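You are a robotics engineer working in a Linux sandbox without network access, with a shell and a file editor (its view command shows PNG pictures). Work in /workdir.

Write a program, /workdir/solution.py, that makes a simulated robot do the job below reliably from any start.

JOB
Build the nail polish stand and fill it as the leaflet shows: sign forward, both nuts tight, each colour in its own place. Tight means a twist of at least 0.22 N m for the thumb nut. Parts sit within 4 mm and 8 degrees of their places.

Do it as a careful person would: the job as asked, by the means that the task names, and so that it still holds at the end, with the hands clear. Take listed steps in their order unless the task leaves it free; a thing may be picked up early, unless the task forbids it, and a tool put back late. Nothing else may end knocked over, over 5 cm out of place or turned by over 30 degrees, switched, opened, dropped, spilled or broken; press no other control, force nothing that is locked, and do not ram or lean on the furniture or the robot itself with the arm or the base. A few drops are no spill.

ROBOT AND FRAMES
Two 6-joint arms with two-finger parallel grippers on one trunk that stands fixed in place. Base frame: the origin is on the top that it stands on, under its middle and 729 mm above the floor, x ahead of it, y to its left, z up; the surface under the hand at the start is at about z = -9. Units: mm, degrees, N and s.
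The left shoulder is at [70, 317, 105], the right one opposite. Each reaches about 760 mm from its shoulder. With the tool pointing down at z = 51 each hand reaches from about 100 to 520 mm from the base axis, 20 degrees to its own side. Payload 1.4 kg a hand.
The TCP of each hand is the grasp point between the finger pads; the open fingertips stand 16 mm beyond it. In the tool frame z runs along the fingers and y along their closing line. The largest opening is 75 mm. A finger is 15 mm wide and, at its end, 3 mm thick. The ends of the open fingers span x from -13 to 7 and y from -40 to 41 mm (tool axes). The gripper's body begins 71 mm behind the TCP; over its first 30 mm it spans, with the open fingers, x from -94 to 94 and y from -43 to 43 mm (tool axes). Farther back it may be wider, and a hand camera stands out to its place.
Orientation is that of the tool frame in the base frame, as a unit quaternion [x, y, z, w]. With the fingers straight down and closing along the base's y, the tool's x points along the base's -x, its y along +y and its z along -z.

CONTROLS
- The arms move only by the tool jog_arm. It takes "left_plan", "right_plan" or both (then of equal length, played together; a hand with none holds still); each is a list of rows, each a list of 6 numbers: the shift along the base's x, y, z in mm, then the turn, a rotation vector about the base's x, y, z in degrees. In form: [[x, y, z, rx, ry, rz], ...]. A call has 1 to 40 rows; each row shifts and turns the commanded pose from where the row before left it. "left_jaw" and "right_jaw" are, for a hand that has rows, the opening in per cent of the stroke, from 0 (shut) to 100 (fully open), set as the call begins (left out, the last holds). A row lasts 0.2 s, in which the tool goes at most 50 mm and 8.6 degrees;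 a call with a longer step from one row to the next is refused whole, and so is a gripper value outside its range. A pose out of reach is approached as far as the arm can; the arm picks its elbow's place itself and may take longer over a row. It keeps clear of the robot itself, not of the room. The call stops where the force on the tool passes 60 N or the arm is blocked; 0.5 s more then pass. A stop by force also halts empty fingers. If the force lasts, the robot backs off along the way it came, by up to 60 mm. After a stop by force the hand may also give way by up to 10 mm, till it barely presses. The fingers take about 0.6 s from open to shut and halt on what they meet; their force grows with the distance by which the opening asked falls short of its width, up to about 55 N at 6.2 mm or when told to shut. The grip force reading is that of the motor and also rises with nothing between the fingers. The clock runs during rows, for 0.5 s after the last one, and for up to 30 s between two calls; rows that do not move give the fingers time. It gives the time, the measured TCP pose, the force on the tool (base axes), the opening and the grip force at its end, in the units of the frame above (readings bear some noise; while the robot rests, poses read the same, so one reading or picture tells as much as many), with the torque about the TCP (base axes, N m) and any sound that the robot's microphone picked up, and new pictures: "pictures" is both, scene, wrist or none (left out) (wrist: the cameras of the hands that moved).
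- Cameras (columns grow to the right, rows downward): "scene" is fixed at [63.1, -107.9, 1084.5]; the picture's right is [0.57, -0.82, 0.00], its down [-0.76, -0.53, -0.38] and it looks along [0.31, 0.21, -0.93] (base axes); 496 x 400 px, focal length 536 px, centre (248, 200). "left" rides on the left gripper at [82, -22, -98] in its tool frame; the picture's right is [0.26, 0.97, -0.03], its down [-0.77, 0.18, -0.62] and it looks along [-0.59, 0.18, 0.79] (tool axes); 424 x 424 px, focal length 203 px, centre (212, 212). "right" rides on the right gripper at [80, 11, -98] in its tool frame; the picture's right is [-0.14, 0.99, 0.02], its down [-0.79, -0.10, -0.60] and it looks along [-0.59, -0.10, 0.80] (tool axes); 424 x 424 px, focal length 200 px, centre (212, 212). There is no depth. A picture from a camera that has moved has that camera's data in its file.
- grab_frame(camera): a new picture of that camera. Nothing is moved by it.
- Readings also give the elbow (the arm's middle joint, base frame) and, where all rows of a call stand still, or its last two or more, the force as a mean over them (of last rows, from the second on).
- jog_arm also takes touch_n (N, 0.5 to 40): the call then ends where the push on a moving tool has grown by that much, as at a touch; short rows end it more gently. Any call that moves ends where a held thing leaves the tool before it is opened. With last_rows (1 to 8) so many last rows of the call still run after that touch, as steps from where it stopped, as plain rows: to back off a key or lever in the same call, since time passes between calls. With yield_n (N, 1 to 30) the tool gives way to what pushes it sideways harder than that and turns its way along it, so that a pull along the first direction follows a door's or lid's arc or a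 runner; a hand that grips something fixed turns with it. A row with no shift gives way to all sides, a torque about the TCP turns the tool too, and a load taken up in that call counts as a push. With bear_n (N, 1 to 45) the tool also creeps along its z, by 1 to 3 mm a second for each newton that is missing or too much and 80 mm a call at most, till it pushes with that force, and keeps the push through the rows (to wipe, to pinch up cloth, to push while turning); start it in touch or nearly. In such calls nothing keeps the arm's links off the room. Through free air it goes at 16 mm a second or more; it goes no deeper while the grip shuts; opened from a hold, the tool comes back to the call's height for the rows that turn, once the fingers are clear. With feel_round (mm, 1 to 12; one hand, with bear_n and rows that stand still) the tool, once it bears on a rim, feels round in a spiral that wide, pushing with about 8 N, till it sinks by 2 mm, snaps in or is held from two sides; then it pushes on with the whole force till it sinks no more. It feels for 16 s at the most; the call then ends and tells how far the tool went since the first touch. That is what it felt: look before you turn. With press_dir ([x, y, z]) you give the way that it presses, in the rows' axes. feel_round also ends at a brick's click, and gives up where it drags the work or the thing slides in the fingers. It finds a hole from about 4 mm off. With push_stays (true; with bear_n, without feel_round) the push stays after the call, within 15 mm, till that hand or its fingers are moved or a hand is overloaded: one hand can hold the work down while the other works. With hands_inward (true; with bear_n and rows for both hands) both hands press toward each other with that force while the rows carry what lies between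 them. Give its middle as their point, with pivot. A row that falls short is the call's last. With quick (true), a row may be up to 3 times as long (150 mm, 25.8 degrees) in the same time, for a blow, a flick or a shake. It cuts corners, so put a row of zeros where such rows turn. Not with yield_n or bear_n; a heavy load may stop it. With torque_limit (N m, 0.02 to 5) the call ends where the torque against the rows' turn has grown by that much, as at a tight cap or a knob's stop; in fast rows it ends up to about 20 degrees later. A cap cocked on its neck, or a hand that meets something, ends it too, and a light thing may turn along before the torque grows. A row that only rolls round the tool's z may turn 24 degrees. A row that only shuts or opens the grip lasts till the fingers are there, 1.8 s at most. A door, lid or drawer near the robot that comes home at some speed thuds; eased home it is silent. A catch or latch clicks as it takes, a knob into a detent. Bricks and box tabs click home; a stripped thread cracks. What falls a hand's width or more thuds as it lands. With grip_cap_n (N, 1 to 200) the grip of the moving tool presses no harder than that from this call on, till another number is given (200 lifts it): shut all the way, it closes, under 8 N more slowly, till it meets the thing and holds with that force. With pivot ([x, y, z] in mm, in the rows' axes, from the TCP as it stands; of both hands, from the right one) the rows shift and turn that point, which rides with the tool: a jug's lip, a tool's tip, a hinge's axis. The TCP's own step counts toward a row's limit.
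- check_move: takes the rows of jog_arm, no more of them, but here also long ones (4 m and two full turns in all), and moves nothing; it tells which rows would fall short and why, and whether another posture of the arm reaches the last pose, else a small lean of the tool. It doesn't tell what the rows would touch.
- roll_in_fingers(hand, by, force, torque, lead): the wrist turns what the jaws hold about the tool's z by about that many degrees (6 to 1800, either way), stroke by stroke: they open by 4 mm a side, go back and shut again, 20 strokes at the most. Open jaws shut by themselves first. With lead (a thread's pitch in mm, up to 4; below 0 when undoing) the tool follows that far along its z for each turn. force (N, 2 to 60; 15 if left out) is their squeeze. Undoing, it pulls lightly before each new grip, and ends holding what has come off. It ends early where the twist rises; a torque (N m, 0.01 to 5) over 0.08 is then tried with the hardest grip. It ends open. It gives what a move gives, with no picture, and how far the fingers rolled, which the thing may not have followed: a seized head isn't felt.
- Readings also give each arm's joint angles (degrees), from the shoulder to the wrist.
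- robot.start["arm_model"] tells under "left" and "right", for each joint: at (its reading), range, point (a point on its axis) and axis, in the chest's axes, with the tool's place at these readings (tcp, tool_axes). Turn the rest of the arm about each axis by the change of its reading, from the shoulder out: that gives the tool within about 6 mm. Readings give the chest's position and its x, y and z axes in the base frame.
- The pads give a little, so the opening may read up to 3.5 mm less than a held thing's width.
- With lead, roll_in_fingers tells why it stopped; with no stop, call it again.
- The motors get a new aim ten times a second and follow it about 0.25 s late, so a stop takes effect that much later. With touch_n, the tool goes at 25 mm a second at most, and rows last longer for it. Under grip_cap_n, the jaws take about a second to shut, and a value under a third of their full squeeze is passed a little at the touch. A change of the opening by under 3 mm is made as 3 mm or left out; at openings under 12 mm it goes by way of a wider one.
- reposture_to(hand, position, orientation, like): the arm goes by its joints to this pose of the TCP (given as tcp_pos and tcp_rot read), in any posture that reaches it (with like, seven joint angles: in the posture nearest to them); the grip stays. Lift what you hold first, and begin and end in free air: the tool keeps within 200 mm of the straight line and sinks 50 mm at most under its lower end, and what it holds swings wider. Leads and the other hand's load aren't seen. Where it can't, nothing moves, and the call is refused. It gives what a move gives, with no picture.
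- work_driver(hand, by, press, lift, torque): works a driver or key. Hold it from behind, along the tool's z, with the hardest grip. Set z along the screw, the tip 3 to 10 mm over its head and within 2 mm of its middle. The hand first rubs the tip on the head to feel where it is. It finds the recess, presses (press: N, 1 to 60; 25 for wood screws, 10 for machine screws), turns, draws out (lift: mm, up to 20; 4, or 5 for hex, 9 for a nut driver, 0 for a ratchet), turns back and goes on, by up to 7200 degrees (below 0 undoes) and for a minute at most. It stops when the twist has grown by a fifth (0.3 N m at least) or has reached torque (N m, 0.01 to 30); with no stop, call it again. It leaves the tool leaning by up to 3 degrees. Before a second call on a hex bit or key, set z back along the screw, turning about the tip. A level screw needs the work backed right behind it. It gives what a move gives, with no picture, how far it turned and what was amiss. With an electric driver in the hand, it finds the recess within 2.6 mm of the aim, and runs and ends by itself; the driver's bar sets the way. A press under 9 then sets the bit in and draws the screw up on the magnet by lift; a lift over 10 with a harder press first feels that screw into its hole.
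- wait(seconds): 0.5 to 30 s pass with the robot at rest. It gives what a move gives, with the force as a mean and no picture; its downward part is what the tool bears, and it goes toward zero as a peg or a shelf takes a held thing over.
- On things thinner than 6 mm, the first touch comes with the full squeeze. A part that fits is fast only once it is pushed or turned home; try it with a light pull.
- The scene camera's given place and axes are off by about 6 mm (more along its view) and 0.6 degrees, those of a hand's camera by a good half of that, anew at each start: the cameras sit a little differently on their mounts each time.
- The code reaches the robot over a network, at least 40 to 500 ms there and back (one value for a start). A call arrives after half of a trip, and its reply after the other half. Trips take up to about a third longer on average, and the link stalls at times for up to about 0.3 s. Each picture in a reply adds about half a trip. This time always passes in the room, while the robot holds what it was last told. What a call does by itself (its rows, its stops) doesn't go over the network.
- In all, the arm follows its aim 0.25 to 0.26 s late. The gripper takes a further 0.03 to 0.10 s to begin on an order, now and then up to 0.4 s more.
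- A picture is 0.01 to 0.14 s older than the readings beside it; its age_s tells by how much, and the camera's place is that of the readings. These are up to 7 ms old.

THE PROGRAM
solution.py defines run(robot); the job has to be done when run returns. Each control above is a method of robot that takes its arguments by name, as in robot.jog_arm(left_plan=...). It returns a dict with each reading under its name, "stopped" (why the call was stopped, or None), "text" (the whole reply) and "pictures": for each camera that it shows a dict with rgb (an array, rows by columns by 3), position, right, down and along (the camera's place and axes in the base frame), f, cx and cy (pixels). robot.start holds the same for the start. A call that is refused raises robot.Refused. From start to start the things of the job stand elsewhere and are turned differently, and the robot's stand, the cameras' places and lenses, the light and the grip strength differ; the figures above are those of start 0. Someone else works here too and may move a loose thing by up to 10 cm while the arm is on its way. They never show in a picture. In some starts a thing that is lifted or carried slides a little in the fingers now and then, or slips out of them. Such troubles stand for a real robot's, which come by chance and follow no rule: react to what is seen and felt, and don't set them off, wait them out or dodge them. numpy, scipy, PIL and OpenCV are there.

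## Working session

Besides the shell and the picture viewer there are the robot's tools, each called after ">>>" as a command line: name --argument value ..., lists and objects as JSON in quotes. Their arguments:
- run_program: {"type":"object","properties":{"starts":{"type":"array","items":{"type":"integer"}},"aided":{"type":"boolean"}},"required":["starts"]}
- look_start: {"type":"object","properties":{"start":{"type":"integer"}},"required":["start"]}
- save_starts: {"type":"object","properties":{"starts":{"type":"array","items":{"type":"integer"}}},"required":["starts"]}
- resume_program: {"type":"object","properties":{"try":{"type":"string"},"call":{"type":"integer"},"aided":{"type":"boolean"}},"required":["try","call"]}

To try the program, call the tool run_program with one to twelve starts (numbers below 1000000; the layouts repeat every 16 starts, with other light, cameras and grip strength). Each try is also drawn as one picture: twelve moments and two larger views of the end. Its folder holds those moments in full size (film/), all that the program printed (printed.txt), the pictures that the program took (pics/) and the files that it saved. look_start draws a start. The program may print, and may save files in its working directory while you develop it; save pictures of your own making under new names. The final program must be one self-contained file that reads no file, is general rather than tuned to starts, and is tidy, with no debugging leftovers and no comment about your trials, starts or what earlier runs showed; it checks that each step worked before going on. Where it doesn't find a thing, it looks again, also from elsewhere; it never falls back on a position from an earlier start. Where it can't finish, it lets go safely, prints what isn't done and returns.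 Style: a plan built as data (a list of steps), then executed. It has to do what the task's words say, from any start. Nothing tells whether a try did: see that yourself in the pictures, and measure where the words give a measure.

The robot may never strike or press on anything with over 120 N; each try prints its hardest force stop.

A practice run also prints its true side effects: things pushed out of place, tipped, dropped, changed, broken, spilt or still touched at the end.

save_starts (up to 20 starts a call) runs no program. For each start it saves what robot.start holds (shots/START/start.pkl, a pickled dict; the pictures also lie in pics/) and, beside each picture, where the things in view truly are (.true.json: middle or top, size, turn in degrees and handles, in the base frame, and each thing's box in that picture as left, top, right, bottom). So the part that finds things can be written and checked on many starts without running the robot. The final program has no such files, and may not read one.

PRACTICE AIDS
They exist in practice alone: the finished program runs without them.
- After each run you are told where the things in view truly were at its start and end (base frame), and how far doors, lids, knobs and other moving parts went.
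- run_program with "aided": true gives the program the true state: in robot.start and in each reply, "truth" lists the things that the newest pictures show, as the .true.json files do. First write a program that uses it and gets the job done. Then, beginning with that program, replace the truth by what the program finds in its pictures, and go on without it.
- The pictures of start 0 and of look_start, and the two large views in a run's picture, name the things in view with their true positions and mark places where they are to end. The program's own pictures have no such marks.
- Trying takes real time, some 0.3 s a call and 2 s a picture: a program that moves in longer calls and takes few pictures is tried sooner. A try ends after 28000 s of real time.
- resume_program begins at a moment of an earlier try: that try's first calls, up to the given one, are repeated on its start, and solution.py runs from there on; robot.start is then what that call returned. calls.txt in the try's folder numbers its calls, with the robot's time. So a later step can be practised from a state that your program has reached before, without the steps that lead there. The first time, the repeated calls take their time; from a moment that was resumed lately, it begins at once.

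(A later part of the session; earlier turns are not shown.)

```bash
cd /workdir; cat src/parts.py src/arms.py
```

```text
# ---------------------------------------------------------------- the kit

# The stand's frame lies on the middle of the base's top, with x to the back and y to the left.
BOARD_TOP, TABLE_TOP = -16.3, -28.3
RAIL_Y, RAIL_TOP = 100.0, 15.6
STEPS = ((35.0, 76.0), (-9.0, 51.0), (-53.0, 26.0))
TAB_TOP, STUD_X, POST_TOP, STUD_TOP = 14.0, 67.0, 146.0, 164.0
POCKETS_Y = (67.5, 22.5, -22.5, -67.5)
SHELF_TOP, POCKET_FLOOR, SIGN_BAR = 11.0, 4.0, 6.0
LEAFLET_POSE = pose((248.2, 0, 0), rot(EY * 30))


def base_shape():
    shape = Shape("gold").box((-90.1, -119.8, -13.5), (89.2, 119.8, 0))
    shape.rectangle(-82.2, 0, 4.1, 50, 0, 0)
    for y in (-RAIL_Y, RAIL_Y):
        shape.box((-81.2, y - 9, 0), (81.2, y + 9, RAIL_TOP), face=6)
        shape.rectangle(0, y, 75.45, 3.2, RAIL_TOP, 14, face=6, hole=True)
    return shape


def side_shape():
    shape = Shape("pink").solid((59, -3, 0), (75, 3, POST_TOP)).post(STUD_X, 0, 2.3, POST_TOP, STUD_TOP)
    shape.flank(STUD_X, 0, (2.2, POST_TOP + 3), (2.2, STUD_TOP - 2))
    corners = [(-75, 1), (75, 1), (75, POST_TOP), (59, POST_TOP)]
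    for x, z in STEPS:
        corners += [(corners[-1][0], z), (x - 22, z)]
    shape.prism([(x, -3, z) for x, z in corners], -EY, 6)
    for x, z in STEPS:
        shape.edges = shape.edges[(np.abs(shape.edges[:, :3] - (x, 0, z)) > (9, 9, 1)).any(1)]
        shape.solid((x - 22, -3, 0), (75, 3, z)).solid((x - 8, -3, z), (x + 8, 3, z + 11.8))
        shape.solid((x - 6.6, -1.6, z), (x + 6.6, 1.6, z + TAB_TOP))
        shape.taper(x, (8, 3, z), (8, 3, z + 11.5))
        shape.taper(x, (8, 3, z + 11.5), (6.4, 1.4, z + TAB_TOP))
        shape.rectangle(x, 0, 6.4, 1.4, z + TAB_TOP, 3, face=3)
    return shape


def shelf_shape():
    shape = Shape("white").box((-21, -111, 0), (21, 111, SHELF_TOP))
    for y in POCKETS_Y:
        shape.ring((0, y, SHELF_TOP), 14.56, EZ, 7, hole=True)
    for y in (-RAIL_Y, RAIL_Y):
        shape.rectangle(0, y, 8.6, 3.6, SHELF_TOP, 11, hole=True)
    return shape


def sign_shape():
    shape = Shape("pink").box((-9, -111, 0), (9, 111, SIGN_BAR)).box((-2.5, -59.8, SIGN_BAR), (2.5, 59.8, 41.8))
    for y in (-RAIL_Y, RAIL_Y):
        shape.ring((0, y, SIGN_BAR), 3.2, EZ, 6, hole=True)
    return shape


def nut_shape():
    shape = Shape("gold").post(0, 0, 12.5, 4, 14).post(0, 0, 6, 0, 4)
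    shape.ring((0, 0, 14), 12.5, EZ, 10)
    shape.ring((0, 0, 14), 2.55, EZ, 10, hole=True)
    shape.ring((0, 0, 4), 12.5, -EZ, 10)
    shape.flank(0, 0, (12.5, 5), (12.5, 13))
    return shape


def bottle_shape():
    shape = Shape(None).post(0, 0, 13.3, 1, 34).post(0, 0, 7.6, 34, 50).post(0, 0, 6.6, 50, 69)
    shape.flank(0, 0, (13.7, 5), (13.7, 29))
    shape.flank(0, 0, (7.9, 40), (6.6, 67))
    shape.ring((0, 0, 1), 13.2, -EZ, 30)
    shape.ring((0, 0, 38), 8, -EZ, 30)
    shape.ring((0, 0, 69), 6.5, EZ, 30)
    return shape


def bench_shape():
    shape = Shape(None).solid((-600, -1500, -100), (900, 1200, TABLE_TOP))
    shape.solid((-112, -553, TABLE_TOP), (218, 327, BOARD_TOP))
    for x in (137, 199):
        shape.solid((x - 9, -93, BOARD_TOP), (x + 9, 69, 0))
    for y in (-392.5, -482.5):
        shape.solid((-45, y - 4, BOARD_TOP), (218, y + 4, BOARD_TOP + 10))
    return shape


BASE, SIDE, SHELF, SIGN = base_shape(), side_shape(), shelf_shape(), sign_shape()
NUT, BOTTLE, BENCH = nut_shape(), bottle_shape(), bench_shape()
LEAFLET = Shape(None).solid((0, -117, -30), (60, 303, 277))
MAST = Shape(None).post(0, 0, 35, -20, 1100).post(0, 0, 65, -20, 50)


# ---------------------------------------------------------------- driving the joints

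STIFFNESS = np.radians([80, 80, 80, 10, 10, 10]) * 1000  # N mm for each degree
FULLY_OPEN = 75.0


class Failed(Exception):
    """A step did not work out."""


def tool_at(side, q):
    return chain(side, q)[-1]


def paced(side, waypoints, millimetres=40.0, degrees=6.5):
    """Joint angles, row by row, along straight lines between waypoints, easing in and out."""
    rows = []
    for a, b in zip(waypoints, waypoints[1:]):
        poses = [tool_at(side, a + (b - a) * t) for t in np.linspace(0, 1, 6)]
        steps = np.array([difference(B, A) for A, B in zip(poses, poses[1:])]).reshape(-1, 2, 3)
        need = 5 * (np.linalg.norm(steps, axis=2) / (millimetres, degrees)).max()
        shares = np.ones(1) if need < 0.3 else np.r_[0.3, np.ones(math.ceil(max(need - 0.6, 0))), 0.3]
        rows += [a + (b - a) * t for t in np.cumsum(shares) / shares.sum()]
    return rows


class Friction:
    """By how much each joint trails its command: a bias, a lag against its way of turning and a sag with reach."""

    def __init__(self):
        self.state = np.c_[np.zeros(6), [0.28, 0.48, 0.5, 0.4, 0.48, 0.46], [0, -0.4, -0.1, 0, 0, 0]]
        self.covariance = np.tile(np.diag([0.15 ** 2, 0.12 ** 2, 0.2 ** 2]), (6, 1, 1))
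        self.way = np.zeros(6)

    def _terms(self, q):
        return np.c_[np.ones(6), self.way, np.full(6, (q[1] - 5) / 30)]

    def lead(self, q, turn):
        """How far the command has to lead the joints after they turn by this much more."""
        self.way = np.clip(self.way + turn / 0.15, -1, 1)
        return (self.state * self._terms(q)).sum(1)

    def learn(self, q, lag, turned):
        self.covariance[:, 0, 0] += 0.02 ** 2 + 0.0008 * min(turned.max(), 40)
        self.covariance[:, 1, 1] += 0.01 ** 2
        for joint in np.flatnonzero((turned > 0.3) & (np.abs(self.way) == 1)):
            row = self._terms(q)[joint]
            gain = self.covariance[joint] @ row / (row @ self.covariance[joint] @ row + 0.2 ** 2)
            self.state[joint] += gain * np.clip(lag[joint] - row @ self.state[joint], -1, 1)
            self.covariance[joint] -= np.outer(gain, row @ self.covariance[joint])


class Drive:
    """The robot's controls in terms of joint angles, with what was last commanded and read."""

    def __init__(self, robot, scene):
        self.robot, self.scene = robot, scene
        self.q = {side: read_joints(robot.start, side) for side in SIDES}
        self.command = dict(self.q)
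        self._note(robot.start)

    def _note(self, reply):
        self.reply = reply
        for side in SIDES:
            q = read_joints(reply, side)
            if np.abs(q - self.q[side]).max() > 0.3:
                self.scene.arm_moved(side, np.abs(q - self.q[side]).max())
            self.q[side] = q

    def play(self, paths, opening=None, look=(), **options):
        """Command rows of joint angles for one or both arms; gives the shots of the cameras in look."""
        paths = {side: [self.command[side]] + list(paths.get(side, [])) for side in {*paths, *look}}
        rows = []
        for k in range(1, max(map(len, paths.values())) + bool(look)):
            steps = np.array([difference(*(tool_at(side, path[min(n, len(path) - 1)]) for n in (k, k - 1)))
                              for side, path in paths.items()])
            pieces = int((np.linalg.norm(steps.reshape(-1, 2, 3), axis=2) / (49, 8.5)).max()) + 1
            rows += [steps / pieces] * pieces
        for side, width in (opening or {}).items():
            options[side + "_jaw"] = float(np.clip(100 * width / FULLY_OPEN, 0, 100))
        for first in range(0, len(rows), 40):
            for n, side in enumerate(paths):
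                options[side + "_plan"] = [row[n].round(4).tolist() for row in rows[first:first + 40]]
            if look and first + 40 >= len(rows):
                options["pictures"] = "wrist"
            self._note(self.robot.jog_arm(**options))
            if self.reply["stopped"]:
                self.command.update({side: self.q[side] for side in paths})
                raise Failed(self.reply["stopped"])
        self.command.update({side: path[-1] for side, path in paths.items()})
        return [Shot(self.reply, side, self.scene.calibration) for side in look]


# ---------------------------------------------------------------- one arm among the things

HOME = {"left": np.array([30.0, -28, 6, -14, 0, 0]), "right": np.array([-10.0, -28, 6, -14, 0, 0])}
LEVERS = np.radians([450, 450, 400, 280, 200, 130])  # mm that the hand goes for each degree
TRAVEL_GAP = 16.0


class Arm:
    def __init__(self, side, drive, scene):
        self.side, self.drive, self.scene = side, drive, scene
        self.calibration = scene.calibration[side]
        self.friction = Friction()
        self.random = np.random.default_rng(len(side))
        self.held = self.other = None

    @property
    def q(self):
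        return self.drive.q[self.side]

    @property
    def width(self):
        return self.drive.reply[self.side + "_width"]

    @property
    def tool(self):
        return self.calibration.tool(self.q)[0]

    def carrying(self, T, height=0.0):
        """The tool pose that brings the held thing so far above a pose."""
        return shifted(T, EZ * height) @ inv(self.held.T)

    def solids(self, q=None):
        solids = arm_solids(self.calibration, self.q if q is None else q, self.width)
        return solids + ([(self.held.shape, solids[-1][1] @ self.held.T)] if self.held else [])

    def room(self, without=(), more=()):
        """What the arm must keep clear of, apart from the other arm."""
        things = [(thing.shape, thing.T) for thing in self.scene.things if not thing.holder and thing not in without]
        feet = [(LINK_SHAPES[0], calibration.foot) for calibration in self.scene.calibration.values()]
        return Obstacles(things + self.scene.fixtures + feet + list(more))

    def balls(self, width=None):
        balls = hand_balls(self.width if width is None else width, self.calibration.mount)
        return np.vstack([balls, moved_balls(self.held.T, self.held.shape.balls())]) if self.held else balls

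    def gap(self, q, room, balls):
        frames = self.calibration.frames(q)
        links = np.vstack([moved_balls(frames[link], some) for link, some in LINK_BALLS.items()])
        return min(room.gap(moved_balls(frames[-1], balls)), room.gap(links))

    def route(self, goal, width=None):
        """Waypoints from here to the goal that keep clear of everything."""
        room, balls = self.room(more=self.other.solids()), self.balls(width)
        ends = np.array([self.q, goal])
        end_gaps = np.array([self.gap(q, room, balls) for q in ends])

        def spare(q):
            wanted = min(TRAVEL_GAP, (end_gaps - 1.5 + 0.06 * np.linalg.norm((q - ends) * LEVERS, axis=1)).min())
            return self.gap(q, room, balls) - wanted

        @functools.lru_cache(None)
        def is_free(i, j):
            length, gone = np.abs(nodes[j] - nodes[i]) @ LEVERS, 3.0
            while gone < length:
                left = spare(nodes[i] + (nodes[j] - nodes[i]) * gone / length)
                if left < 0:
                    return False
                gone += 8 + left
            return True

        nodes = list(ends)
        for count in (0, 40, 80, 160):
            for t in self.random.choice([0, 0, 0.3, 0.5, 0.7, 1, 1], count):
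                q = ends[0] + (ends[1] - ends[0]) * t
                q = q + self.random.normal((0, -12, -8, 0, 0, 0), (8, 8, 8, 10, 12, 15)) * self.random.uniform(0.3, 1.6)
                q = np.clip(q, JOINT_LOW + 2, JOINT_HIGH - 2)
                if q[2] > -55 and spare(q) > 0:
                    nodes.append(q)
            lengths = spatial.distance.squareform(spatial.distance.pdist(np.array(nodes) * LEVERS)) + 60
            for _ in range(3 * len(nodes)):
                before = sparse.csgraph.dijkstra(lengths, indices=0, return_predecessors=True)[1]
                if before[1] < 0:
                    break
                way = [1]
                while way[0]:
                    way.insert(0, before[way[0]])
                blocked = next((pair for pair in zip(way, way[1:]) if not is_free(*sorted(pair))), None)
                if blocked is None:
                    return [nodes[i] for i in way]
                lengths[blocked] = lengths[blocked[::-1]] = 0
        raise Failed("the %s arm has no free way" % self.side)

    def follow(self, path, opening=None, look=(), touching=False, **options):
        """Go along joint readings."""
        passed = [self.q] + path
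        commands = [q + self.friction.lead(q, q - before) for before, q in zip(passed, path)]
        shots = self.drive.play({self.side: commands}, None if opening is None else {self.side: opening}, look, **options)
        if not touching:
            log("fr", self.side[0], *self.q, *(commands[-1] - self.q), *self.friction.way, *(path[-1] - self.q), *(path[-1] - passed[max(len(passed) - 4, 0)]), file="friction.txt")  # DEV
            self.friction.learn(self.q, commands[-1] - self.q, np.ptp(passed, axis=0))
        return shots

    def travel(self, goal, opening=None, look=()):
        """Go through free air to joint readings or to a tool pose."""
        goal = self.calibration.readings_for(goal) if np.ndim(goal) == 2 else goal
        width = max(self.width, opening or 0)
        if self.gap(goal, Obstacles(self.other.solids()), self.balls(width)) < 20:
            self.other.go_home()
        try:
            waypoints = self.route(goal, width)
        except Failed:
            self.other.go_home()
            waypoints = self.route(goal, width)
        log("travel", self.side, goal, len(waypoints))  # DEV
        return self.follow(paced(self.side, waypoints, 28 if self.held else 36), opening, look)

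    def go_home(self):
        if np.abs(self.q - HOME[self.side]).max() > 3:
            self.follow(paced(self.side, self.route(HOME[self.side])))

    def line(self, start, end, step):
        """Joint readings along the straight way between two tool poses."""
        change = difference(end, start)
        count = math.ceil(max(np.linalg.norm(change[:3]) / step, np.linalg.norm(change[3:]) / 4, 0.1))
        return [self.calibration.readings_for(nudged(start, change * k / count)) for k in range(1, count + 1)]

    def move(self, T, step=12.0, **options):
        return self.follow(self.line(self.tool, T, step), **options)

    def dip(self, start, end, **options):
        """Go back to one pose and from there to another, so that every joint's friction is known."""
        top, rest = self.calibration.readings_for(start), self.line(start, end, 2.5)
        return self.follow([top, top + 0.4 * np.sign(top - rest[-1]), top] + rest, **options)

    def settle(self, T, away, within=1.3):
        """Come to a tool pose from a little way off, till the TCP is within so many mm of it."""
        for attempt in range(6):
            log("  settle", difference(self.tool, T))  # DEV
            if np.linalg.norm(difference(self.tool, T)[:3] * (1, 1, 0.6)) < within + 0.2 * attempt:
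                break
            self.dip(shifted(T, 4 * unit(away)), T)

    def grip(self, opening, look=(), **options):
        """Move the fingers while the arm keeps its command."""
        return self.drive.play({self.side: [self.drive.command[self.side]]}, {self.side: opening}, look, **options)

    def look(self):
        return self.drive.play({}, look=[self.side])

    def viewpoint(self, points, others=(), unlike=(), elevation=40.0, reach=(120, 420)):
        """Joint readings from which the camera sees the points well, from another side than the eyes in unlike."""
        points = np.asarray(points, float)
        middle, room, balls = points.mean(0), self.room(more=others), self.balls(FULLY_OPEN)
        blockers = [(thing.shape, thing.T) for thing in self.scene.things if not thing.holder] + list(others)
        mount, choices = self.calibration.mount, []
        heading = math.degrees(math.atan2(*(middle - ARM_FOOT[self.side])[1::-1]))
        for yaw, lean, roll, far, x, y in self.random.uniform((-130, -25, -45, reach[0], -0.5, -0.75),
                                                              (130, 60, 45, reach[1], 0.5, -0.1), (2000, 6)):
            R = hand_turn(heading + yaw, lean, roll)
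            T = pose(middle - R @ apply(mount, far * unit((x, y, 1))), R)
            q, margin = self.calibration.roughly_for(T)
            if margin > 3:
                camera = T @ mount
                local, toward = apply(inv(camera), points), unit(camera[:3, 3] - middle)
                framed = (np.abs(local[:, :2] / local[:, 2:] - (0, -0.42)) < (0.8, 0.42)).all(1)
                cost = (far / 100 + abs(math.degrees(math.asin(toward[2])) - elevation) / 25 + 4 * (1 - framed.mean())
                        + sum(2.5 * (toward @ unit(eye - middle)) ** 4 for eye in unlike) + np.abs(q - self.q).max() / 200)
                choices.append((cost, q, camera[:3, 3]))
        best = (np.inf, None)
        for cost, q, eye in sorted(choices, key=lambda choice: choice[0]):
            if cost < best[0] and self.gap(q, room, balls) > 24:
                best = min(best, (cost + 4 * hidden(eye, points, blockers, 1).mean(), q), key=lambda choice: choice[0])
        return best[1]
```

```bash
cd /workdir; cat src/find.py src/scene.py
```

```text
# ---------------------------------------------------------------- finding things in pictures

def features_of(shot):
    sift = cv2.SIFT_create(700, contrastThreshold=0.015, enable_precise_upscale=True)
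    mask = cv2.erode(clear_of_hand(shot), np.ones((13, 13), np.uint8))
    spots, looks = sift.detectAndCompute(cv2.cvtColor(shot.rgb, cv2.COLOR_RGB2GRAY), mask)
    if looks is None:
        return np.zeros((0, 2)), np.zeros((0, 128), np.float32)
    return np.array([spot.pt for spot in spots]), np.sqrt(looks / looks.sum(1, keepdims=True))


def tones(shot, rgb):
    """Redness, blueness and lightness (logarithms) against the grey of the shot's own hand."""
    if "grey" not in shot.maps:
        hand = cv2.erode(hand_mask(shot), np.ones((11, 11), np.uint8)) > 0
        shot.maps["grey"] = np.log(np.median(shot.rgb[hand], axis=0) + 6).astype(np.float32)
    logs = np.log(np.asarray(rgb, np.float32) + 6) - shot.maps["grey"]
    return np.stack([logs[..., 0] - logs[..., 1], logs[..., 2] - logs[..., 1], logs.max(-1)], -1)


def colour_map(shot, colour):
    """How much each pixel looks like one of the kit's materials, from 0 to 1."""
    if colour == "dark":
        return -np.log(shot.rgb.max(2) + np.float32(10))
    if colour not in shot.maps:
        red, blue, _ = np.moveaxis(tones(shot, cv2.GaussianBlur(shot.rgb, (0, 0), 0.7)), -1, 0)
        margins = {"pink": (10 * (red - 0.15), 12 * (blue + 0.03)),
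                   "gold": (-10 * (blue + 0.29), 10 * (0.3 - red), 10 * (red + 0.05)),
                   "white": (16 * (blue + 0.06), 12 * (0.12 - np.abs(red)), 10 * (0.18 - blue))}[colour]
        shot.maps[colour] = np.uint8(255 * np.clip(np.min(margins, 0) + 0.5, 0, 1))
    return shot.maps[colour] / np.float32(255)


def colour_share(shots, colour, points):
    """In what share of the shots that see it each point has the colour."""
    total, count = 0, 0.7
    for shot in shots:
        pixels = shot.project(points)
        seen = shot.inside(pixels) * sample(clear_of_hand(shot), pixels)
        total, count = total + seen * sample(colour_map(shot, colour), pixels), count + seen
    return total / count


def grid(low, high, step):
    xs, ys = np.arange(low[0], high[0] + step / 2, step), np.arange(low[1], high[1] + step / 2, step)
    return np.stack(np.meshgrid(xs, ys, 0, indexing="ij"), -1)[:, :, 0]


def peaks(scores, size, count):
    """Indices of the highest local maxima, best first."""
    spots = np.argwhere(scores == ndimage.maximum_filter(scores, size, mode=("wrap", "nearest", "nearest")))
    return spots[np.argsort(-scores[tuple(spots.T)])[:count]]


def by_colour(shots, shape, levels, ground, area, yaws, count, step=3.0):
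    """Likely (score, pose) pairs of a shape upright on a ground frame, from its cuts at some levels."""
    cells = grid(*area, step)
    shares = [colour_share(shots, shape.colour, apply(ground, cells + EZ * z)).astype(np.float32) for z in levels]
    reach = step * math.ceil((np.linalg.norm(shape.half[:2]) + 15) / step)
    patch = grid((-reach, -reach), (reach, reach), step)
    scores = np.zeros((len(yaws),) + cells.shape[:2], np.float32)
    for z, share in zip(levels, shares):
        cut = shape.distance((patch + EZ * z).reshape(-1, 3)).reshape(patch.shape[:2]) < 1
        away = ndimage.distance_transform_edt(~cut) * step
        rim = (away > 5) & (away < 14)
        kernel = np.float32(cut / cut.sum() - 0.7 * rim / rim.sum()) / len(levels)
        for k, yaw in enumerate(yaws):
            turn = cv2.getRotationMatrix2D((reach / step, reach / step), float(yaw), 1)
            scores[k] += cv2.filter2D(share, -1, cv2.warpAffine(kernel, turn, kernel.shape), borderType=cv2.BORDER_CONSTANT)
    return [(scores[k, i, j], ground @ pose(cells[i, j], rot(EZ * yaws[k]))) for k, i, j in peaks(scores, 5, count)]


def slopes(shot):
    """Each pixel's edge direction (doubled angle), scaled by how clear the edge is."""
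    logs = np.log(cv2.GaussianBlur(shot.rgb.astype(np.float32), (0, 0), 0.7) + 15)
    x, y = cv2.Sobel(logs, -1, 1, 0) / 8, cv2.Sobel(logs, -1, 0, 1) / 8
    tensor = np.dstack([(x * x - y * y).sum(2), 2 * (x * y).sum(2), (x * x + y * y).sum(2)])
    tensor = cv2.GaussianBlur(tensor, (0, 0), 0.6)
    return tensor[..., :2] / (tensor[..., 2:] + 0.05 ** 2)


def by_edges(shots, shape, rests, ground, area, others, count, step=2.5, block=24):
    """Likely (score, pose) pairs of a small shape in any of its rest poses on a ground frame."""
    cells = grid(*area, step)
    total, weight = np.zeros((2, len(rests)) + cells.shape[:2], np.float32)
    for shot in shots:
        field = np.dstack([slopes(shot), np.ones(shot.rgb.shape[:2], np.float32)]) * clear_of_hand(shot)[..., None]
        field[[0, -1]] = field[:, [0, -1]] = 0
        for i, j in np.ndindex(*-(-np.array(cells.shape[:2]) // block)):
            part = np.s_[i * block:(i + 1) * block, j * block:(j + 1) * block]
            spots = apply(ground, cells[part] + EZ * apply(rests[0], shape.centre)[2])
            shown = sample(field, shot.project(spots))[..., 2] > 0
            if not shown.any() or np.linalg.norm(spots[0, 0] - shot.camera[:3, 3]) > 2.7 * shot.f:
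                continue
            shown[shown] = ~hidden(shot.camera[:3, 3], spots[shown], others)
            for k, rest in enumerate(rests):
                T = ground @ pose(cells[part].mean((0, 1))) @ rest
                edges = EdgeMatch(shot, shape, T, [], 0, border=-999)
                some = np.s_[::max(1, len(edges.points) // 20)]
                (x, y), points = edges.normal[some].T, apply(T, edges.points[some])
                seen = sample(field, shot.project((spots[shown] - spots.mean((0, 1)))[:, None] + points))
                agree = np.maximum(seen[..., 0] * (x * x - y * y) + seen[..., 1] * 2 * x * y, 0)
                total[k][part][shown] += agree ** 2 @ edges.weight[some]
                weight[k][part][shown] += seen[..., 2] @ edges.weight[some]
    scores = total / (weight + 4)
    return [(scores[k, i, j], ground @ pose(cells[i, j]) @ rests[k]) for k, i, j in peaks(scores, (3, 7, 7), count)]


def lettering(shots, T):
    """How much lighter the middle of the sign's front face is than its margins, or None if no shot shows that face."""
    ratios = []
    spots = apply(T, [[(-2.5, y, z) for y in range(-48, 49, 2)] for z in (11, 13, 35, 37, 20, 23, 26, 28)])
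    for shot in shots:
        toward, pixels = shot.camera[:3, 3] - T[:3, 3], shot.project(spots)
        scale = -toward @ T[:3, 0] / (toward @ toward) * shot.f
        if scale > 0.25 and shot.inside(pixels).all() and sample(clear_of_hand(shot), pixels).all():
            green = np.log(sample(shot.rgb, pixels)[..., 1] + 5.0).mean(1)
            ratios.append((scale, green[4:].mean() - max(green[:2].mean(), green[2:4].mean())))
    return np.median([ratio for _, ratio in sorted(ratios)[-3:]]) if ratios else None


# ---------------------------------------------------------------- the scene

BOARD_AREA = ((-125, -600), (250, 345))
SURFACES = (((-80, -85), (80, 85), 0.0), ((-104, -545), (210, 319), BOARD_TOP))
RESTS = {"side": [pose()], "shelf": [pose()], "sign": [pose()], "nut": [pose()],
         "bottle": [pose(), pose((-25, 0, 13.7), rot(EY * 90))]}
RESTING = (6, 6, 1.5, 1, 1, 5)
PLAY = {"side": (0.3, 0.2, 0.1, 0.8, 0.05, 0.1), "shelf": (0.5, 0.6, 0.2, 0.1, 0.4, 0.2), "sign": (0.6, 1.2, 0.3, 0.1, 1.5, 0.3)}
SHAPES = {"side": SIDE, "shelf": SHELF, "sign": SIGN, "nut": NUT, "bottle": BOTTLE}
COUNTS = {"side": 2, "shelf": 3, "sign": 1, "nut": 2, "bottle": 12}
LEAST_SUPPORT = {"side": 0.5, "shelf": 0.6, "sign": 0.55, "nut": 0.6, "bottle": 0.52}


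def share(support):
    return support[0] / (support[1] + 20)


def nearest_shots(shots, point, count=8):
    seeing = [shot for shot in shots if shot.inside(shot.project(point), -20)]
    return sorted(seeing, key=lambda shot: np.linalg.norm(shot.camera[:3, 3] - point)
                  * (2 - sample(clear_of_hand(shot), shot.project([point]))[0]))[:count]


class Scene(Estimate):
    """The stand and the loose parts."""

    base = None

    def on_stand(self, x=0.0, y=0.0, z=0.0):
        return self.base.T @ pose((x, y, z))

    def all(self, name, loose=False):
        return [thing for thing in self.things if thing.name == name and not (loose and thing.seat)]

    def calibrate(self, shots):
        """Calibrate both arms from many shots and find the base in them."""
        untaught = self.covariance.copy()
        self.update(shots[:8], [], ((10, 3.0, True), (5, 1.5, True), (2, 0.7, False)), fingers=True)
        for shot in shots:
            shot.maps.clear()
            shot.refresh()
        features, with_fingers = [features_of(shot) for shot in shots], self.covariance
        for tolerance, scales in ((0.2, (8, 4, 2, 1)), (0.012, (1, 0.6))):
            self.covariance = with_fingers.copy()
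            bundle = Bundle(shots, feature_tracks(shots, features, tolerance))
            self.update(shots, [], [(0, scale, False) for scale in scales], bundle)
        guesses = [by_colour(shots, BASE, [10], pose(EZ * z), ((100, -300), (550, 500)), np.arange(-90, 90, 4), 1)[0]
                   for z in range(-6, 50, 9)]
        base = Thing("base", BASE, max(guesses, key=lambda guess: guess[0])[1])
        self.covariance = untaught
        if share(self.try_fit(shots, base, WIDE[1:], (20, 20, 20, 1.5, 1.5, 5))) < 0.3:
            raise Failed("the base is not in sight")
        base.T, base.seat, self.base = pose(base.T[:3, 3], rot(EZ * yaw_of(base.T))), (0, 0, 0), base
        self.doubt(base, (30, 30, 30, 0.01, 0.01, 5))
        self.update(shots, [base], WIDE[1:], bundle, fingers=True)
        self.doubt(base, (0.01,) * 6)
        self.fixtures = [(BENCH, base.T), (LEAFLET, base.T @ LEAFLET_POSE), (MAST, pose())]

    def candidates(self, shots, name, area, count):
        """Poses at which a part of this kind may stand."""
        board, shape = self.on_stand(z=BOARD_TOP), SHAPES[name]
        if name in ("nut", "bottle"):
            others = [(thing.shape, thing.T) for thing in self.things if thing.holder is None] + self.fixtures
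            return by_edges(shots, shape, [pose()], board, area, others, 2 * count + 3)
        if name == "side":
            return by_colour(shots, shape, (35, 60, 100), board, area, np.arange(0, 360, 5), 8)
        levels = (10,) if name == "shelf" else (5, 30)
        return [guess for lift in (10, 0) for guess in
                by_colour(shots, shape, levels, shifted(board, EZ * lift), area, np.arange(-90, 90, 4), 2 * count + 2)]

    def find(self, shots, name, area=BOARD_AREA, guesses=None):
        """Take up the parts of a kind that are not yet known, as far as the shots show them."""
        shape, sigma = SHAPES[name], (8, 8, 3, 4, 4, 6) if name == "side" else RESTING
        schedule = {"side": ROUGH, "shelf": WIDE[1:], "sign": WIDE[1:]}.get(name, FINE)
        missing = COUNTS[name] - len(self.all(name))
        if guesses is None:
            guesses = self.candidates(shots, name, area, missing) if missing else []

        def merit(thing):
            if self.overlaps(thing):
                return 0
            support = self.try_fit(nearest_shots(shots, apply(thing.T, shape.centre)), thing, schedule, sigma)
            return 0 if self.overlaps(thing) else share(support)

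        for thing in sorted((Thing(name, shape, T) for _, T in guesses), key=merit, reverse=True):
            if len(self.all(name)) < COUNTS[name] and merit(thing) > LEAST_SUPPORT[name]:
                self.doubt(thing, sigma)
                support = self.update(nearest_shots(shots, apply(thing.T, shape.centre)), [thing], FINE[1:])
                log("found", name, (inv(self.base.T) @ thing.T)[:3, 3], rotvec(inv(self.base.T) @ thing.T), share(support[thing]))  # DEV
        return len(self.all(name)) == COUNTS[name]

    def free_places(self, thing, random, count=150):
        """Poses at which a thing can be set down on the board or the base; a side needs a slot."""
        if thing.name == "side":
            taken = [other.seat for other in self.all("side")]
            yield from (self.on_stand(0, y, 0) for y in (-RAIL_Y, RAIL_Y) if (0, y, 0) not in taken)
            return
        others = Obstacles([(other.shape, other.T) for other in self.things if other is not thing and not other.holder]
                           + self.fixtures)
        for _ in range(40 * count):
            low, high, level = SURFACES[int(random.random() < 0.75)]
            rest = RESTS[thing.name][random.integers(len(RESTS[thing.name]))]
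            place = pose((*random.uniform(low, high), level), rot(EZ * random.uniform(0, 360))) @ rest
            balls = moved_balls(place, thing.shape.balls())
            if (balls[:, :2] > low).all() and (balls[:, :2] < high).all():
                balls[:, 2], balls[:, 3] = np.maximum(balls[:, 2], level + 16), 0
                if others.gap(moved_balls(self.base.T, balls)) > 15.5:
                    count -= 1
                    yield self.base.T @ place
            if not count:
                break

    def overlaps(self, thing):
        solids = thing.shape.solids
        cores = moved_balls(thing.T, np.c_[solids[:, :3], solids[:, 3:6].min(1)])
        others = [(other.shape, other.T) for other in self.things if other is not thing and other.holder is None]
        return Obstacles(others + self.fixtures[1:]).gap(cores) < -2.5

    def true_seat(self, T, fit):
        """The pose of a seat, going by where the parts that carry it truly are."""
        def shift_at(point):
            part = min((thing for thing in self.things if thing.seat),
                       key=lambda thing: thing.shape.distance(apply(inv(thing.T), [point]))[0])
            return apply(part.T @ inv(self.on_stand(*part.seat)), point) - point

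        shifts = np.array([shift_at(point + EZ * fit.depth) for point in apply(T, fit.feet)])
        return nudged(T, np.r_[shifts.mean(0), 0, 0, math.degrees((shifts[0] - shifts[-1]) @ T[:3, 0] / (2 * RAIL_Y))])

    def shaken(self):
        """Allow for the seated parts moving within their play."""
        for thing in self.things:
            if thing.seat and thing.name in PLAY:
                self.doubt(thing, PLAY[thing.name], self.base.T[:3, :3])

    def likely_poses(self, thing, shot):
        """Poses to start a fit from: the known one, then such as a nudge or a slip in the fingers gives."""
        T = thing.T
        if thing.holder is None:
            return [T] + [shifted(T, far * turn[:3, 0]) for far in (2.5, 6) for turn in turns(6)]
        down = unit(-shot.tool[thing.holder][0][2, :3] * (1, 0, 1))
        slips = sorted(itertools.product(range(0, 30, 5), (0, -6, 6, -14, 14, -25, 25)), key=lambda slip: slip[0] + 2 * abs(slip[1]))
        return [pose(rotation=rot(EY * angle)) @ shifted(T, down * far) for far, angle in slips]

    def track(self, shots, thing, sigma, least=0.6):
        """Measure a thing anew against the things around it; gives whether it is seen near its known pose."""
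        record(self, shots, thing, sigma)  # DEV
        others = [other for other in self.things if other is not thing and not other.holder]
        covariance, before = self.covariance.copy(), thing.T
        self.update(shots, others, ROUGH[:3])
        self.covariance, best = covariance, (least, None)
        for T, schedule in itertools.product(self.likely_poses(thing, shots[0]), (FINE, WIDE[1:] if thing.shape.colour else ROUGH)):
            thing.T = T
            support = self.try_fit(shots, thing, schedule, np.multiply(sigma, 2))
            best = max(best, (support[0] / (support[1] + 4) - 0.03 * (T is not before), thing.T), key=lambda pair: pair[0])
            if best[0] > (0.85 if schedule is FINE else 0.75):
                break
        seen = best[1] is not None
        thing.T = best[1] if seen else before
        if seen:
            self.doubt(thing, sigma)
        others = [other for other in others if not thing.holder or other.name != "bottle"]
        self.support = self.update(shots, [thing] * seen + others, FINE[1:])
        log("track" if seen else "LOST", thing.name, difference(thing.T, before), "%.2f%s" % (best[0], "*" * (T is not before)), "%d/%d" % tuple(sum(self.support.values())), self.calibration[thing.holder or shots[0].side].slack[0])  # DEV
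        show(self, shots)  # DEV
        return seen
```

```bash
cd /workdir; cat src/grasps.py src/job.py; cat dev/prelude.py dev/e1.py dev/e2.py dev/mk.sh
```

```text
# ---------------------------------------------------------------- choosing grips

Grip = collections.namedtuple("Grip", "T width opening cost")
Hold = collections.namedtuple("Hold", "cost turn away")
Hop = collections.namedtuple("Hop", "cost arm grip take leave goal")
NO_HOLD = Hold(np.inf, None, None)
LIFT = 26.0
REGRIP_COST = 1.0


def side_grips():
    spots = ((-9, 46, 0.6), (6, 44, 0.2), (22, 50, 0), (24, 64, 0.2), (35, 74, 0.6), (67, 115, 2), (67, 132, 2.4))
    by_faces = [Grip(pose((x, 0, z), hand_turn(yaw, lean)), 6, opening, cost + abs(lean - 25) / 60 + yaw / 120 + 40 / opening)
                for x, z, cost in spots for yaw in (0, 180) for lean in range(-60, 71, 5) for opening in (20, 32)
                if x > 60 or lean * (90 - yaw) >= 0]
    across_post = [Grip(pose((67, 0, z), hand_turn(yaw, lean)), 16, 38, 5 + abs(lean - 25) / 60)
                   for z in (118, 132) for yaw in (-90, 90) for lean in range(-40, 91, 10)]
    return by_faces + across_post


def shelf_grips():
    return [Grip(pose((0, y, 11), hand_turn(90, lean)), 42, opening, abs(y) / 30 + abs(lean - 15) / 40 + 12 / (opening - 42))
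            for y in (0, -20, -45, -70, -95, 30) for lean in range(-25, 56, 5) for opening in (52, 60)]


def sign_grips():
    return [Grip(pose((0, y, 29), hand_turn(yaw, lean)), 4.6, 26, abs(y) / 30 + abs(lean - 15) / 40)
            for y in (0, -25, 25, -50, 50) for yaw in (-90, 90) for lean in range(-45, 61, 5)]


def nut_grips():
    return [Grip(pose((0, 0, 10), hand_turn(0, lean)) @ pose((0, 0, -11)), 25, opening, abs(lean - 20) / 20 + 12 / (opening - 25))
            for lean in range(0, 36, 5) for opening in (35, 45)]


def bottle_grips():
    by_cap = [Grip(pose((0, 0, 57), hand_turn(0, lean)) @ pose((0, 0, -3)), 14, 34, abs(lean - 20) / 50)
              for lean in (-60, -50, -40, -20, 0, 10, 20, 30, 35, 40, 45, 50, 60)]
    by_body = [Grip(pose((0, 0, 20), hand_turn(0, lean)) @ pose((0, 0, -8)), 27.5, 46, 2 + abs(abs(lean) - 90) / 50)
               for lean in (-130, -110, -90, -70, 70, 90, 110, 130)]
    return by_cap + by_body


def turns(count):
    return [pose(rotation=rot(EZ * angle)) for angle in np.arange(count) * 360 / count]


GRIPS = {"side": side_grips(), "shelf": shelf_grips(), "sign": sign_grips(), "nut": nut_grips(), "bottle": bottle_grips()}
SYMMETRY = {"side": turns(1), "shelf": turns(2), "sign": turns(1), "nut": turns(24), "bottle": turns(24)}


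class Station:
    """A pose of a thing at which it is taken or set down, with the cost of each grip there."""

    def __init__(self, thing, T, room, tilts=(0,)):
        self.name, self.T, self.room = thing.name, T, room
        self.turns = [(abs(tilt) / 3, pose(rotation=rot(EY * tilt)) @ turn) for tilt in tilts for turn in SYMMETRY[thing.name]]
        self.itself = Obstacles([(thing.shape, T)])
        self.known = {}

    def hold(self, arm, index):
        """The cost of a grip here, the turn of the thing onto itself that it takes, and the open hand's way out."""
        if (arm, index) not in self.known:
            grip, choices, best = GRIPS[self.name][index], [], NO_HOLD
            for cost, turn in self.turns:
                T = self.T @ turn @ grip.T
                if T[2, 2] < -0.2:
                    q, margin = arm.calibration.roughly_for(T)
                    if margin > 3:
                        margin = min(margin, arm.calibration.roughly_for(shifted(T, EZ * LIFT))[1] + 1)
                    if margin > 3:
                        choices.append((cost + 8 / margin + (q[4] / 70) ** 2 + (q[5] / 130) ** 2, turn, T, q))
            for cost, turn, T, q in sorted(choices, key=lambda choice: choice[0]):
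                if cost + 0.5 < best.cost:
                    gap, away = self._way_out(arm, grip, T, q)
                    if gap > 0 and cost + 8 / (gap + 1) < best.cost:
                        best = Hold(cost + 8 / (gap + 1), turn, away)
            self.known[arm, index] = best
        return self.known[arm, index]

    def _way_out(self, arm, grip, T, q):
        balls = hand_balls(grip.opening, arm.calibration.mount)
        upper, placed = balls[:, 2] < -20, moved_balls(T, balls)

        def gap_at(shift):
            moved = placed + np.r_[shift, 0]
            return min(self.room.gap(moved[upper]) - 3, 2 * self.room.gap(moved[~upper]), 3 * self.itself.gap(moved) - 12)

        best, here = (0, None), gap_at(np.zeros(3))
        if here > 0 and arm.gap(q, self.room, balls[-1:]) > 3:
            for way in (EZ, unit(EZ - T[:3, 2]), -T[:3, 2], unit(T[:3, 0] / 2 - T[:3, 2])):
                swept = np.vstack([moved_balls(T, gripper_balls(width)[:40]) for width in np.linspace(0, grip.opening, 4)])
                far = next((far for far in range(20, 110, 6) if self.itself.gap(swept + np.r_[way * far, 0]) > 10), None)
                if far and best[0] < here and arm.calibration.roughly_for(shifted(T, way * far))[1] > 2:
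                    gap = min(here, *(gap_at(way * far * t) for t in (0.25, 0.5, 0.75, 1)))
                    best = max(best, (gap, way * far), key=lambda choice: choice[0])
        return best


def best_hop(arms, start, end):
    """The best way to carry a thing from one station to another in one grip, or None."""
    best = None
    first, second = (end, start) if len(end.known) > len(start.known) else (start, end)
    for index, grip in sorted(enumerate(GRIPS[start.name]), key=lambda pair: pair[1].cost):
        for arm in arms:
            limit = np.inf if best is None else best.cost
            if grip.cost + 1.4 < limit and grip.cost + first.hold(arm, index).cost + 0.7 < limit:
                cost = grip.cost + first.hold(arm, index).cost + second.hold(arm, index).cost
                if cost < limit:
                    best = Hop(cost, arm, grip, start.hold(arm, index), end.hold(arm, index), end.T)
    return best


def cost_of(hops):
    return sum(np.inf if hop is None else hop.cost + REGRIP_COST for hop in hops)


def best_hops(arms, start, end, stops):
    """The best way from one station to another that sets the thing down once or twice, or None."""
    best, found, outward, inward = [None], 0, [], []
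    for stop in stops:
        hops = [best_hop(arms, start, stop), best_hop(arms, stop, end)]
        for hop, reached in zip(hops, (outward, inward)):
            if hop:
                reached.append((hop, stop))
        best, found = min(best, hops, key=cost_of), found + all(hops)
        if found >= 6:
            break
    if not found:
        outward, inward = (sorted(reached, key=lambda pair: pair[0].cost)[:12] for reached in (outward, inward))
        for first, one in outward:
            best = min([best] + [[first, best_hop(arms, one, two), last] for last, two in inward], key=cost_of)
            if all(best):
                break
    return best if all(best) else None


# ---------------------------------------------------------------- handling the parts

# Joint angles from which the two cameras together see the whole bench.
SURVEY = {"left": ((35, -17, 6, -10, 12, 38), (36, -2, -6, -8, 22, 78), (50, 4, -14, -8, -8, 95),
                   (32, -6, -2, -22, -10, -15), (50, -16, 3, -8, -25, -70), (19, 0, -6, -15, -40, -62),
                   (0, -35, 15, -8, 0, 0), (-21, -8, -1, -10, 32, 56), (-8, -2, -10, -10, -12, 88),
                   (-36, -14, 0, -8, 0, 6), (-42, -4, -3, -20, 25, 45), (4, -12, -2, -8, 14, -88)),
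          "right": ((-20, -30, 12, -8, 4, 15), (-35, -5, -3, -14, 30, 50), (-25, -20, 6, -8, -10, 100),
                    (-9, -8, 0, -15, -24, -45), (15, -4, -8, -8, 12, -88), (4, 3, -11, -22, 0, 0),
                    (-18, -10, 2, -8, 40, 78), (35, -26, 9, -8, -6, -16), (40, -3, -4, -15, -35, -60),
                    (26, -4, -2, -27, 13, 20), (22, -2, -9, -8, -5, 75), (45, -11, -2, -10, -2, -5))}

# The points that enter a seat first, how deep they go, and the part's pose against its seat as they enter.
Fit = collections.namedtuple("Fit", "feet depth entering")
FITS = {"side": Fit(((-73, 0, 0),), RAIL_TOP, pose((5, 0, 3.8), rot(-3 * EY))),
        "shelf": Fit(((0, -RAIL_Y, 0), (0, RAIL_Y, 0)), TAB_TOP, pose()),
        "sign": Fit(((0, -RAIL_Y, 0), (0, RAIL_Y, 0)), STUD_TOP - POST_TOP, pose()),
        "nut": Fit(((0, 0, 0),), STUD_TOP - POST_TOP - SIGN_BAR, pose()),
        "bottle": Fit(((0, 0, 0),), SHELF_TOP - POCKET_FLOOR, pose())}
AT_REST = (2, 2, 0.7, 0.7, 0.7, 1.5)
IN_HAND = (1.5, 0.4, 1.5, 0.7, 2.5, 0.7)


class Worker:
    def __init__(self, robot):
        self.scene = Scene(robot.start)
        self.drive = Drive(robot, self.scene)
        self.arms = [Arm(side, self.drive, self.scene) for side in SIDES]
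        self.arms[0].other, self.arms[1].other = self.arms[::-1]
        self.random = np.random.default_rng(0)

    def survey(self):
        paths = {}
        for arm in self.arms:
            T = tool_at(arm.side, arm.q)
            across = cross(unit((T[:3, 3] - ARM_FOOT[arm.side]) * (1, 1, 0)), EZ)
            raised = [pose((*T[:2, 3], z), rot(across * lean) @ T[:3, :3]) for z, lean in ((170, 14), (225, 28))]
            paths[arm.side] = paced(arm.side, [arm.q] + [joints_for(arm.side, T)[0] for T in raised])
        shots = self.drive.play(paths)
        for views in zip(*SURVEY.values()):
            shots += self.drive.play({side: paced(side, [self.drive.command[side], np.array(q, float)])
                                      for side, q in zip(SURVEY, views)}, look=SIDES)
        self.scene.calibrate(shots)
        for name, area in (("side", BOARD_AREA), ("sign", BOARD_AREA), ("shelf", BOARD_AREA),
                           ("nut", ((-112, -370), (218, -110))), ("bottle", ((-112, 60), (218, 330)))):
            self.scene.find(shots, name, area)
        for shot in shots:
            shot.maps.clear()
        self.shots = shots

    def plan_hops(self, things, seat):
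        """The part among these that is best brought to a seat, and the hops that bring it there."""
        choices = []
        for thing in things:
            room = self.arms[0].room([thing])
            start = Station(thing, thing.T, room)
            end = Station(thing, self.scene.on_stand(*seat), room, (0, -4, -8, -11) if thing.name == "sign" else (0,))
            choices.append((thing, [best_hop(self.arms, start, end)], start, end))
        best = min(choices, key=lambda choice: cost_of(choice[1]))[:2]
        for thing, _, start, end in sorted(choices, key=lambda choice: choice[0].T[0, 3]):
            if cost_of(best[1]) > 7.5 and len(best[1]) == 1:
                stops = (Station(thing, T, start.room) for T in self.scene.free_places(thing, self.random))
                best = min(best, (thing, best_hops(self.arms, start, end, stops) or [None]), key=lambda choice: cost_of(choice[1]))
        if not all(best[1]):
            raise Failed("no grip reaches the " + things[0].name)
        log("hops", [(h.arm.side, round(h.cost, 1), h.grip.T[:3, 3], h.grip.T[:3, 2], (inv(self.scene.base.T) @ h.goal)[:3, 3]) for h in best[1]])  # DEV
        return best

    def take(self, thing, hop):
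        arm, scene = hop.arm, self.scene

        def at_grip(out=0.0):
            return shifted(thing.T @ hop.take.turn @ hop.grip.T, hop.take.away * out)

        if not scene.track(arm.travel(at_grip(1), hop.grip.opening, [arm.side]), thing, AT_REST):
            raise Failed("the %s is not where it was" % thing.name)
        arm.settle(at_grip(0.9), hop.take.away, 2.5)
        if not scene.track(arm.move(shifted(at_grip(), 3 * unit(hop.take.away)), 6, look=[arm.side]), thing, AT_REST):
            raise Failed("the %s is not between the fingers" % thing.name)
        arm.settle(at_grip(), hop.take.away)
        arm.grip(0)
        log("gripped", arm.width, self.drive.reply[arm.side + "_finger_force"], difference(arm.tool, at_grip()))  # DEV
        if abs(arm.width - hop.grip.width + 1) > 3.2:
            raise Failed("the fingers missed the " + thing.name)
        thing.T, thing.holder, arm.held = inv(hop.grip.T), arm.side, thing
        scene.doubt(thing, IN_HAND)
        if not scene.track(arm.move(shifted(arm.tool, EZ * LIFT), 4, look=[arm.side]), thing, IN_HAND):
            raise Failed("the %s is not in the hand" % thing.name)

    def watch(self, arm, points, T):
        """Bring the other hand's camera to where it sees these points while this hand has a pose."""
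        eye = (T @ arm.calibration.mount)[:3, 3]
        solids = [solid for lift in (0, LIFT) for solid in arm.solids(arm.calibration.readings_for(shifted(T, EZ * lift)))]
        return arm.other.viewpoint(points, solids, [eye], 30)

    def release(self, arm, hop):
        thing = arm.held
        thing.T, thing.holder, arm.held = arm.tool @ thing.T, None, None
        arm.grip(arm.width + 6)
        arm.grip(hop.grip.opening)
        thing.T = hop.goal
        seen = self.scene.track(arm.move(shifted(arm.tool, hop.leave.away), 7, look=[arm.side]), thing, AT_REST)
        log("released", seen, difference(thing.T, hop.goal))  # DEV

    def set_down(self, thing, hop):
        arm, goal = hop.arm, hop.goal @ hop.leave.turn

        def at_height(height):
            return shifted(goal, EZ * height) @ inv(thing.T)

        if not self.scene.track(arm.travel(at_height(LIFT - 3), look=[arm.side]), thing, IN_HAND):
            raise Failed("the %s is not in the hand" % thing.name)
        arm.move(at_height(5), 5)
        arm.dip(at_height(6), at_height(-3), touching=True)
        log("set down", difference(arm.tool @ thing.T, goal))  # DEV
        self.release(arm, hop)

    def measure(self, arm, shots):
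        if not self.scene.track(shots, arm.held, IN_HAND):
            raise Failed("the %s is not in the hand" % arm.held.name)

    def enter(self, thing, hop):
        """Peck at a seat till the part's feet are in it; gives the correction of the aim and the last height."""
        arm, fit, scene = hop.arm, FITS[thing.name], self.scene

        def entering():
            return shifted(scene.true_seat(hop.goal, fit) @ fit.entering @ hop.leave.turn, EZ * fit.depth)

        def dip(high, low, **options):
            return arm.dip(*(arm.carrying(nudged(entering(), aim), height) for height in (high, low)), **options)

        aim, press = np.r_[-7 * (thing.name == "shelf") * hop.goal[:3, 0], 0, 0, 0], 4.0
        points = [apply(hop.goal, foot) + (x, y, fit.depth + 2) for foot in fit.feet for x in (-8, 8) for y in (-8, 8)]
        arm.travel(arm.carrying(nudged(hop.goal @ hop.leave.turn, aim), LIFT))
        view = self.watch(arm, points, arm.carrying(hop.goal @ hop.leave.turn))
        if view is not None:
            arm.other.travel(view)
        self.measure(arm, self.drive.play({}, look=SIDES))
        dip(9, 4)
        aim[:] = 0
        self.measure(arm, dip(6, 2.5, look=SIDES))
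        for attempt in range(10):
            scene.shaken()
            self.measure(arm, dip(4.5, -press, touching=True, look=SIDES))
            miss = apply(arm.tool @ thing.T, fit.feet) - apply(entering(), fit.feet)
            log("peck", (miss @ hop.goal[:3, :3]).ravel(), difference(arm.tool @ thing.T, entering())[3:], aim, press)  # DEV
            if miss[:, 2].max() < -2:
                return aim, fit.depth - press
            turned = difference(arm.tool @ thing.T, entering())[3:] * (0.3, 0.3, thing.name in ("side", "shelf", "sign"))
            aim -= max(0.3, 1 / (attempt + 1.6)) * np.r_[miss.mean(0)[:2], 0, turned]
            press = min(press + (miss[:, 2].min() > 0.6 or miss[:, 2].mean() < 1.5 - press) * 1.5, 9)
        raise Failed("the %s does not go in" % thing.name)

    def fit(self, thing, hop):
        arm, fit = hop.arm, FITS[thing.name]
        aim, height = self.enter(thing, hop)
        seat = nudged(self.scene.true_seat(hop.goal, fit), aim)
        level = pose(-fit.entering[0, 3] * EX)
        ways = [(fit.entering, height), (level @ pose((0, 0, fit.entering[2, 3]), fit.entering[:3, :3]), height),
                (level, height - 3), (pose(), -2.5)]
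        for press in (4, 6, 8, 0):
            ways = [arm.carrying(seat @ T @ hop.leave.turn, z) for T, z in ways]
            self.scene.shaken()
            path = [q for a, b in zip(ways, ways[1:]) for q in arm.line(a, b, 2)]
            self.measure(arm, arm.follow(path, touching=True, look=SIDES))
            left = apply(inv(seat) @ arm.tool @ thing.T, [*fit.feet, -np.array(fit.feet[0])])[:, 2]
            log("home", left, difference(arm.tool @ thing.T, seat @ hop.leave.turn))  # DEV
            if left.max() < 2.5:
                return self.release(arm, hop)
            ways = [(pose((x, y, 0)), -press) for x, y in ((0, 0), (4, 0), (0, 4), (-4, 0), (0, -4), (0, 0))]
        raise Failed("the %s does not go home" % thing.name)

    def place(self, name, seat):
        thing, hops = self.plan_hops(self.scene.all(name, loose=True), seat)
        for hop in hops:
            self.take(thing, hop)
            checkpoint(self, thing, hop)  # DEV
            (self.fit if hop is hops[-1] or name == "side" else self.set_down)(thing, hop)
        thing.seat = seat


# ---- DEV prelude
import os, pickle, traceback
np.set_printoptions(precision=2, suppress=True, linewidth=220)
cv2.setNumThreads(1)
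class Rec:
    calls = 0; t = 0; last = None
    def __init__(s, r): s.r = r; s.start = r.start; s.Refused = r.Refused
    def __getattr__(s, n):
        f = getattr(s.r, n)
        def g(**k):
            Rec.calls += 1; d = f(**k); Rec.t = d.get('time_s', Rec.t); Rec.last = d
            with open('replies.txt', 'a') as o: o.write('#%d %s %s\n%s\n' % (Rec.calls, n, {a: (len(b) if isinstance(b, list) else b) for a, b in k.items()}, d['text']))
            if d.get('pictures'):
                os.makedirs('rp', exist_ok=True); pickle.dump(d, open('rp/%d.pkl' % Rec.calls, 'wb'))
            extra = [l for l in d['text'].split('\n') if l.strip() and not l.startswith(('left_', 'right_', 'time_s', 'chest', 'left joints', 'right joints'))]
            extra = [l for l in extra if 'icture' not in l and 'rows' not in l[:40]] if not d.get('stopped') else extra
            if extra: log('   >>', ' | '.join(extra)[:300])
            return d
        return g
def log(*a, file='log.txt'):
    with open(file, 'a') as o: print('%d %.0f' % (Rec.calls, Rec.t), *[('%.2f' % x if isinstance(x, float) else x) for x in a], file=o)
def show(E, shots, s=2):
    os.makedirs('ov', exist_ok=True); ims = []
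    for v in shots[:4]:
        v.refresh(); im = cv2.resize(v.rgb, None, fx=s, fy=s, interpolation=cv2.INTER_CUBIC)
        for t in E.things:
            m = E.match(v, t, 2)
            if not len(m.points): continue
            m.equations(t.pose_in(v), .6)
            for p, e in zip(m.pixels, m.miss): cv2.circle(im, tuple(np.round((p + .5) * s - .5).astype(int)), 1, (0, 255, 0) if abs(e) < .5 else (0, 80, 255) if abs(e) < 1 else (255, 0, 0), -1)
        ims.append(im[:640][::-1, ::-1, ::-1])
    if ims: cv2.imwrite('ov/%04d.jpg' % Rec.calls, np.hstack(ims), [1, 88])
class _P(pickle.Pickler):
    def persistent_id(s, o):
        if isinstance(o, Rec): return 'robot'
        if isinstance(o, (type, Shape)):
            for k, v in globals().items():
                if v is o and k[0].isupper() and k != 'Rotation': return k
def checkpoint(*state):
    os.makedirs('ck', exist_ok=True)
    with open('ck/%d.pkl' % Rec.calls, 'wb') as f: _P(f).dump((Rec.calls, state))
    log('CHECKPOINT cpu %.0f' % time.process_time())
def restore(path, robot=None):
    u = pickle.Unpickler(open(path, 'rb'))
    class U(pickle.Unpickler):
        def persistent_load(s, k): return robot if k == 'robot' else globals()[k]
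    Rec.calls, state = U(open(path, 'rb')).load()
    return state
def record(*state):
    os.makedirs('tr', exist_ok=True)
    with open('tr/%d.pkl' % Rec.calls, 'wb') as f: _P(f).dump((Rec.calls, state))
def run(robot):
    w=Worker(Rec(robot))
    try:
        w.survey();checkpoint(w)
        for name,seat in [('side',(0,100,0)),('side',(0,-100,0))]+[('shelf',(x,0,z)) for x,z in STEPS[::-1]]+[('sign',(67,0,146))]:
            log('STEP',name,seat);w.place(name,seat);checkpoint(w)
    except Exception: log(traceback.format_exc());print(traceback.format_exc()[-90:])
def run(robot):
  try:
    w,thing,hop=restore('/workdir/runs/020_start99/ck/134.pkl',Rec(robot));D=w.drive;E=w.scene;a=hop.arm
    for k in range(2):w.measure(a,a.look())
    for k in range(6):w.measure(a,a.move(shifted(a.tool,EZ*12),4,look=[a.side]));log(a.width,a.tool[2,3])
    aim,h=w.enter(thing,hop);checkpoint(w,thing,hop)
  except Exception: log(traceback.format_exc());show(E,a.look());checkpoint(w,thing,hop)
cd /workdir; (for f in kin calib shape edges estimate hand parts arms find scene grasps job; do cat src/$f.py; done; cat dev/prelude.py dev/$1) > solution.py; python -c "import solution"
```

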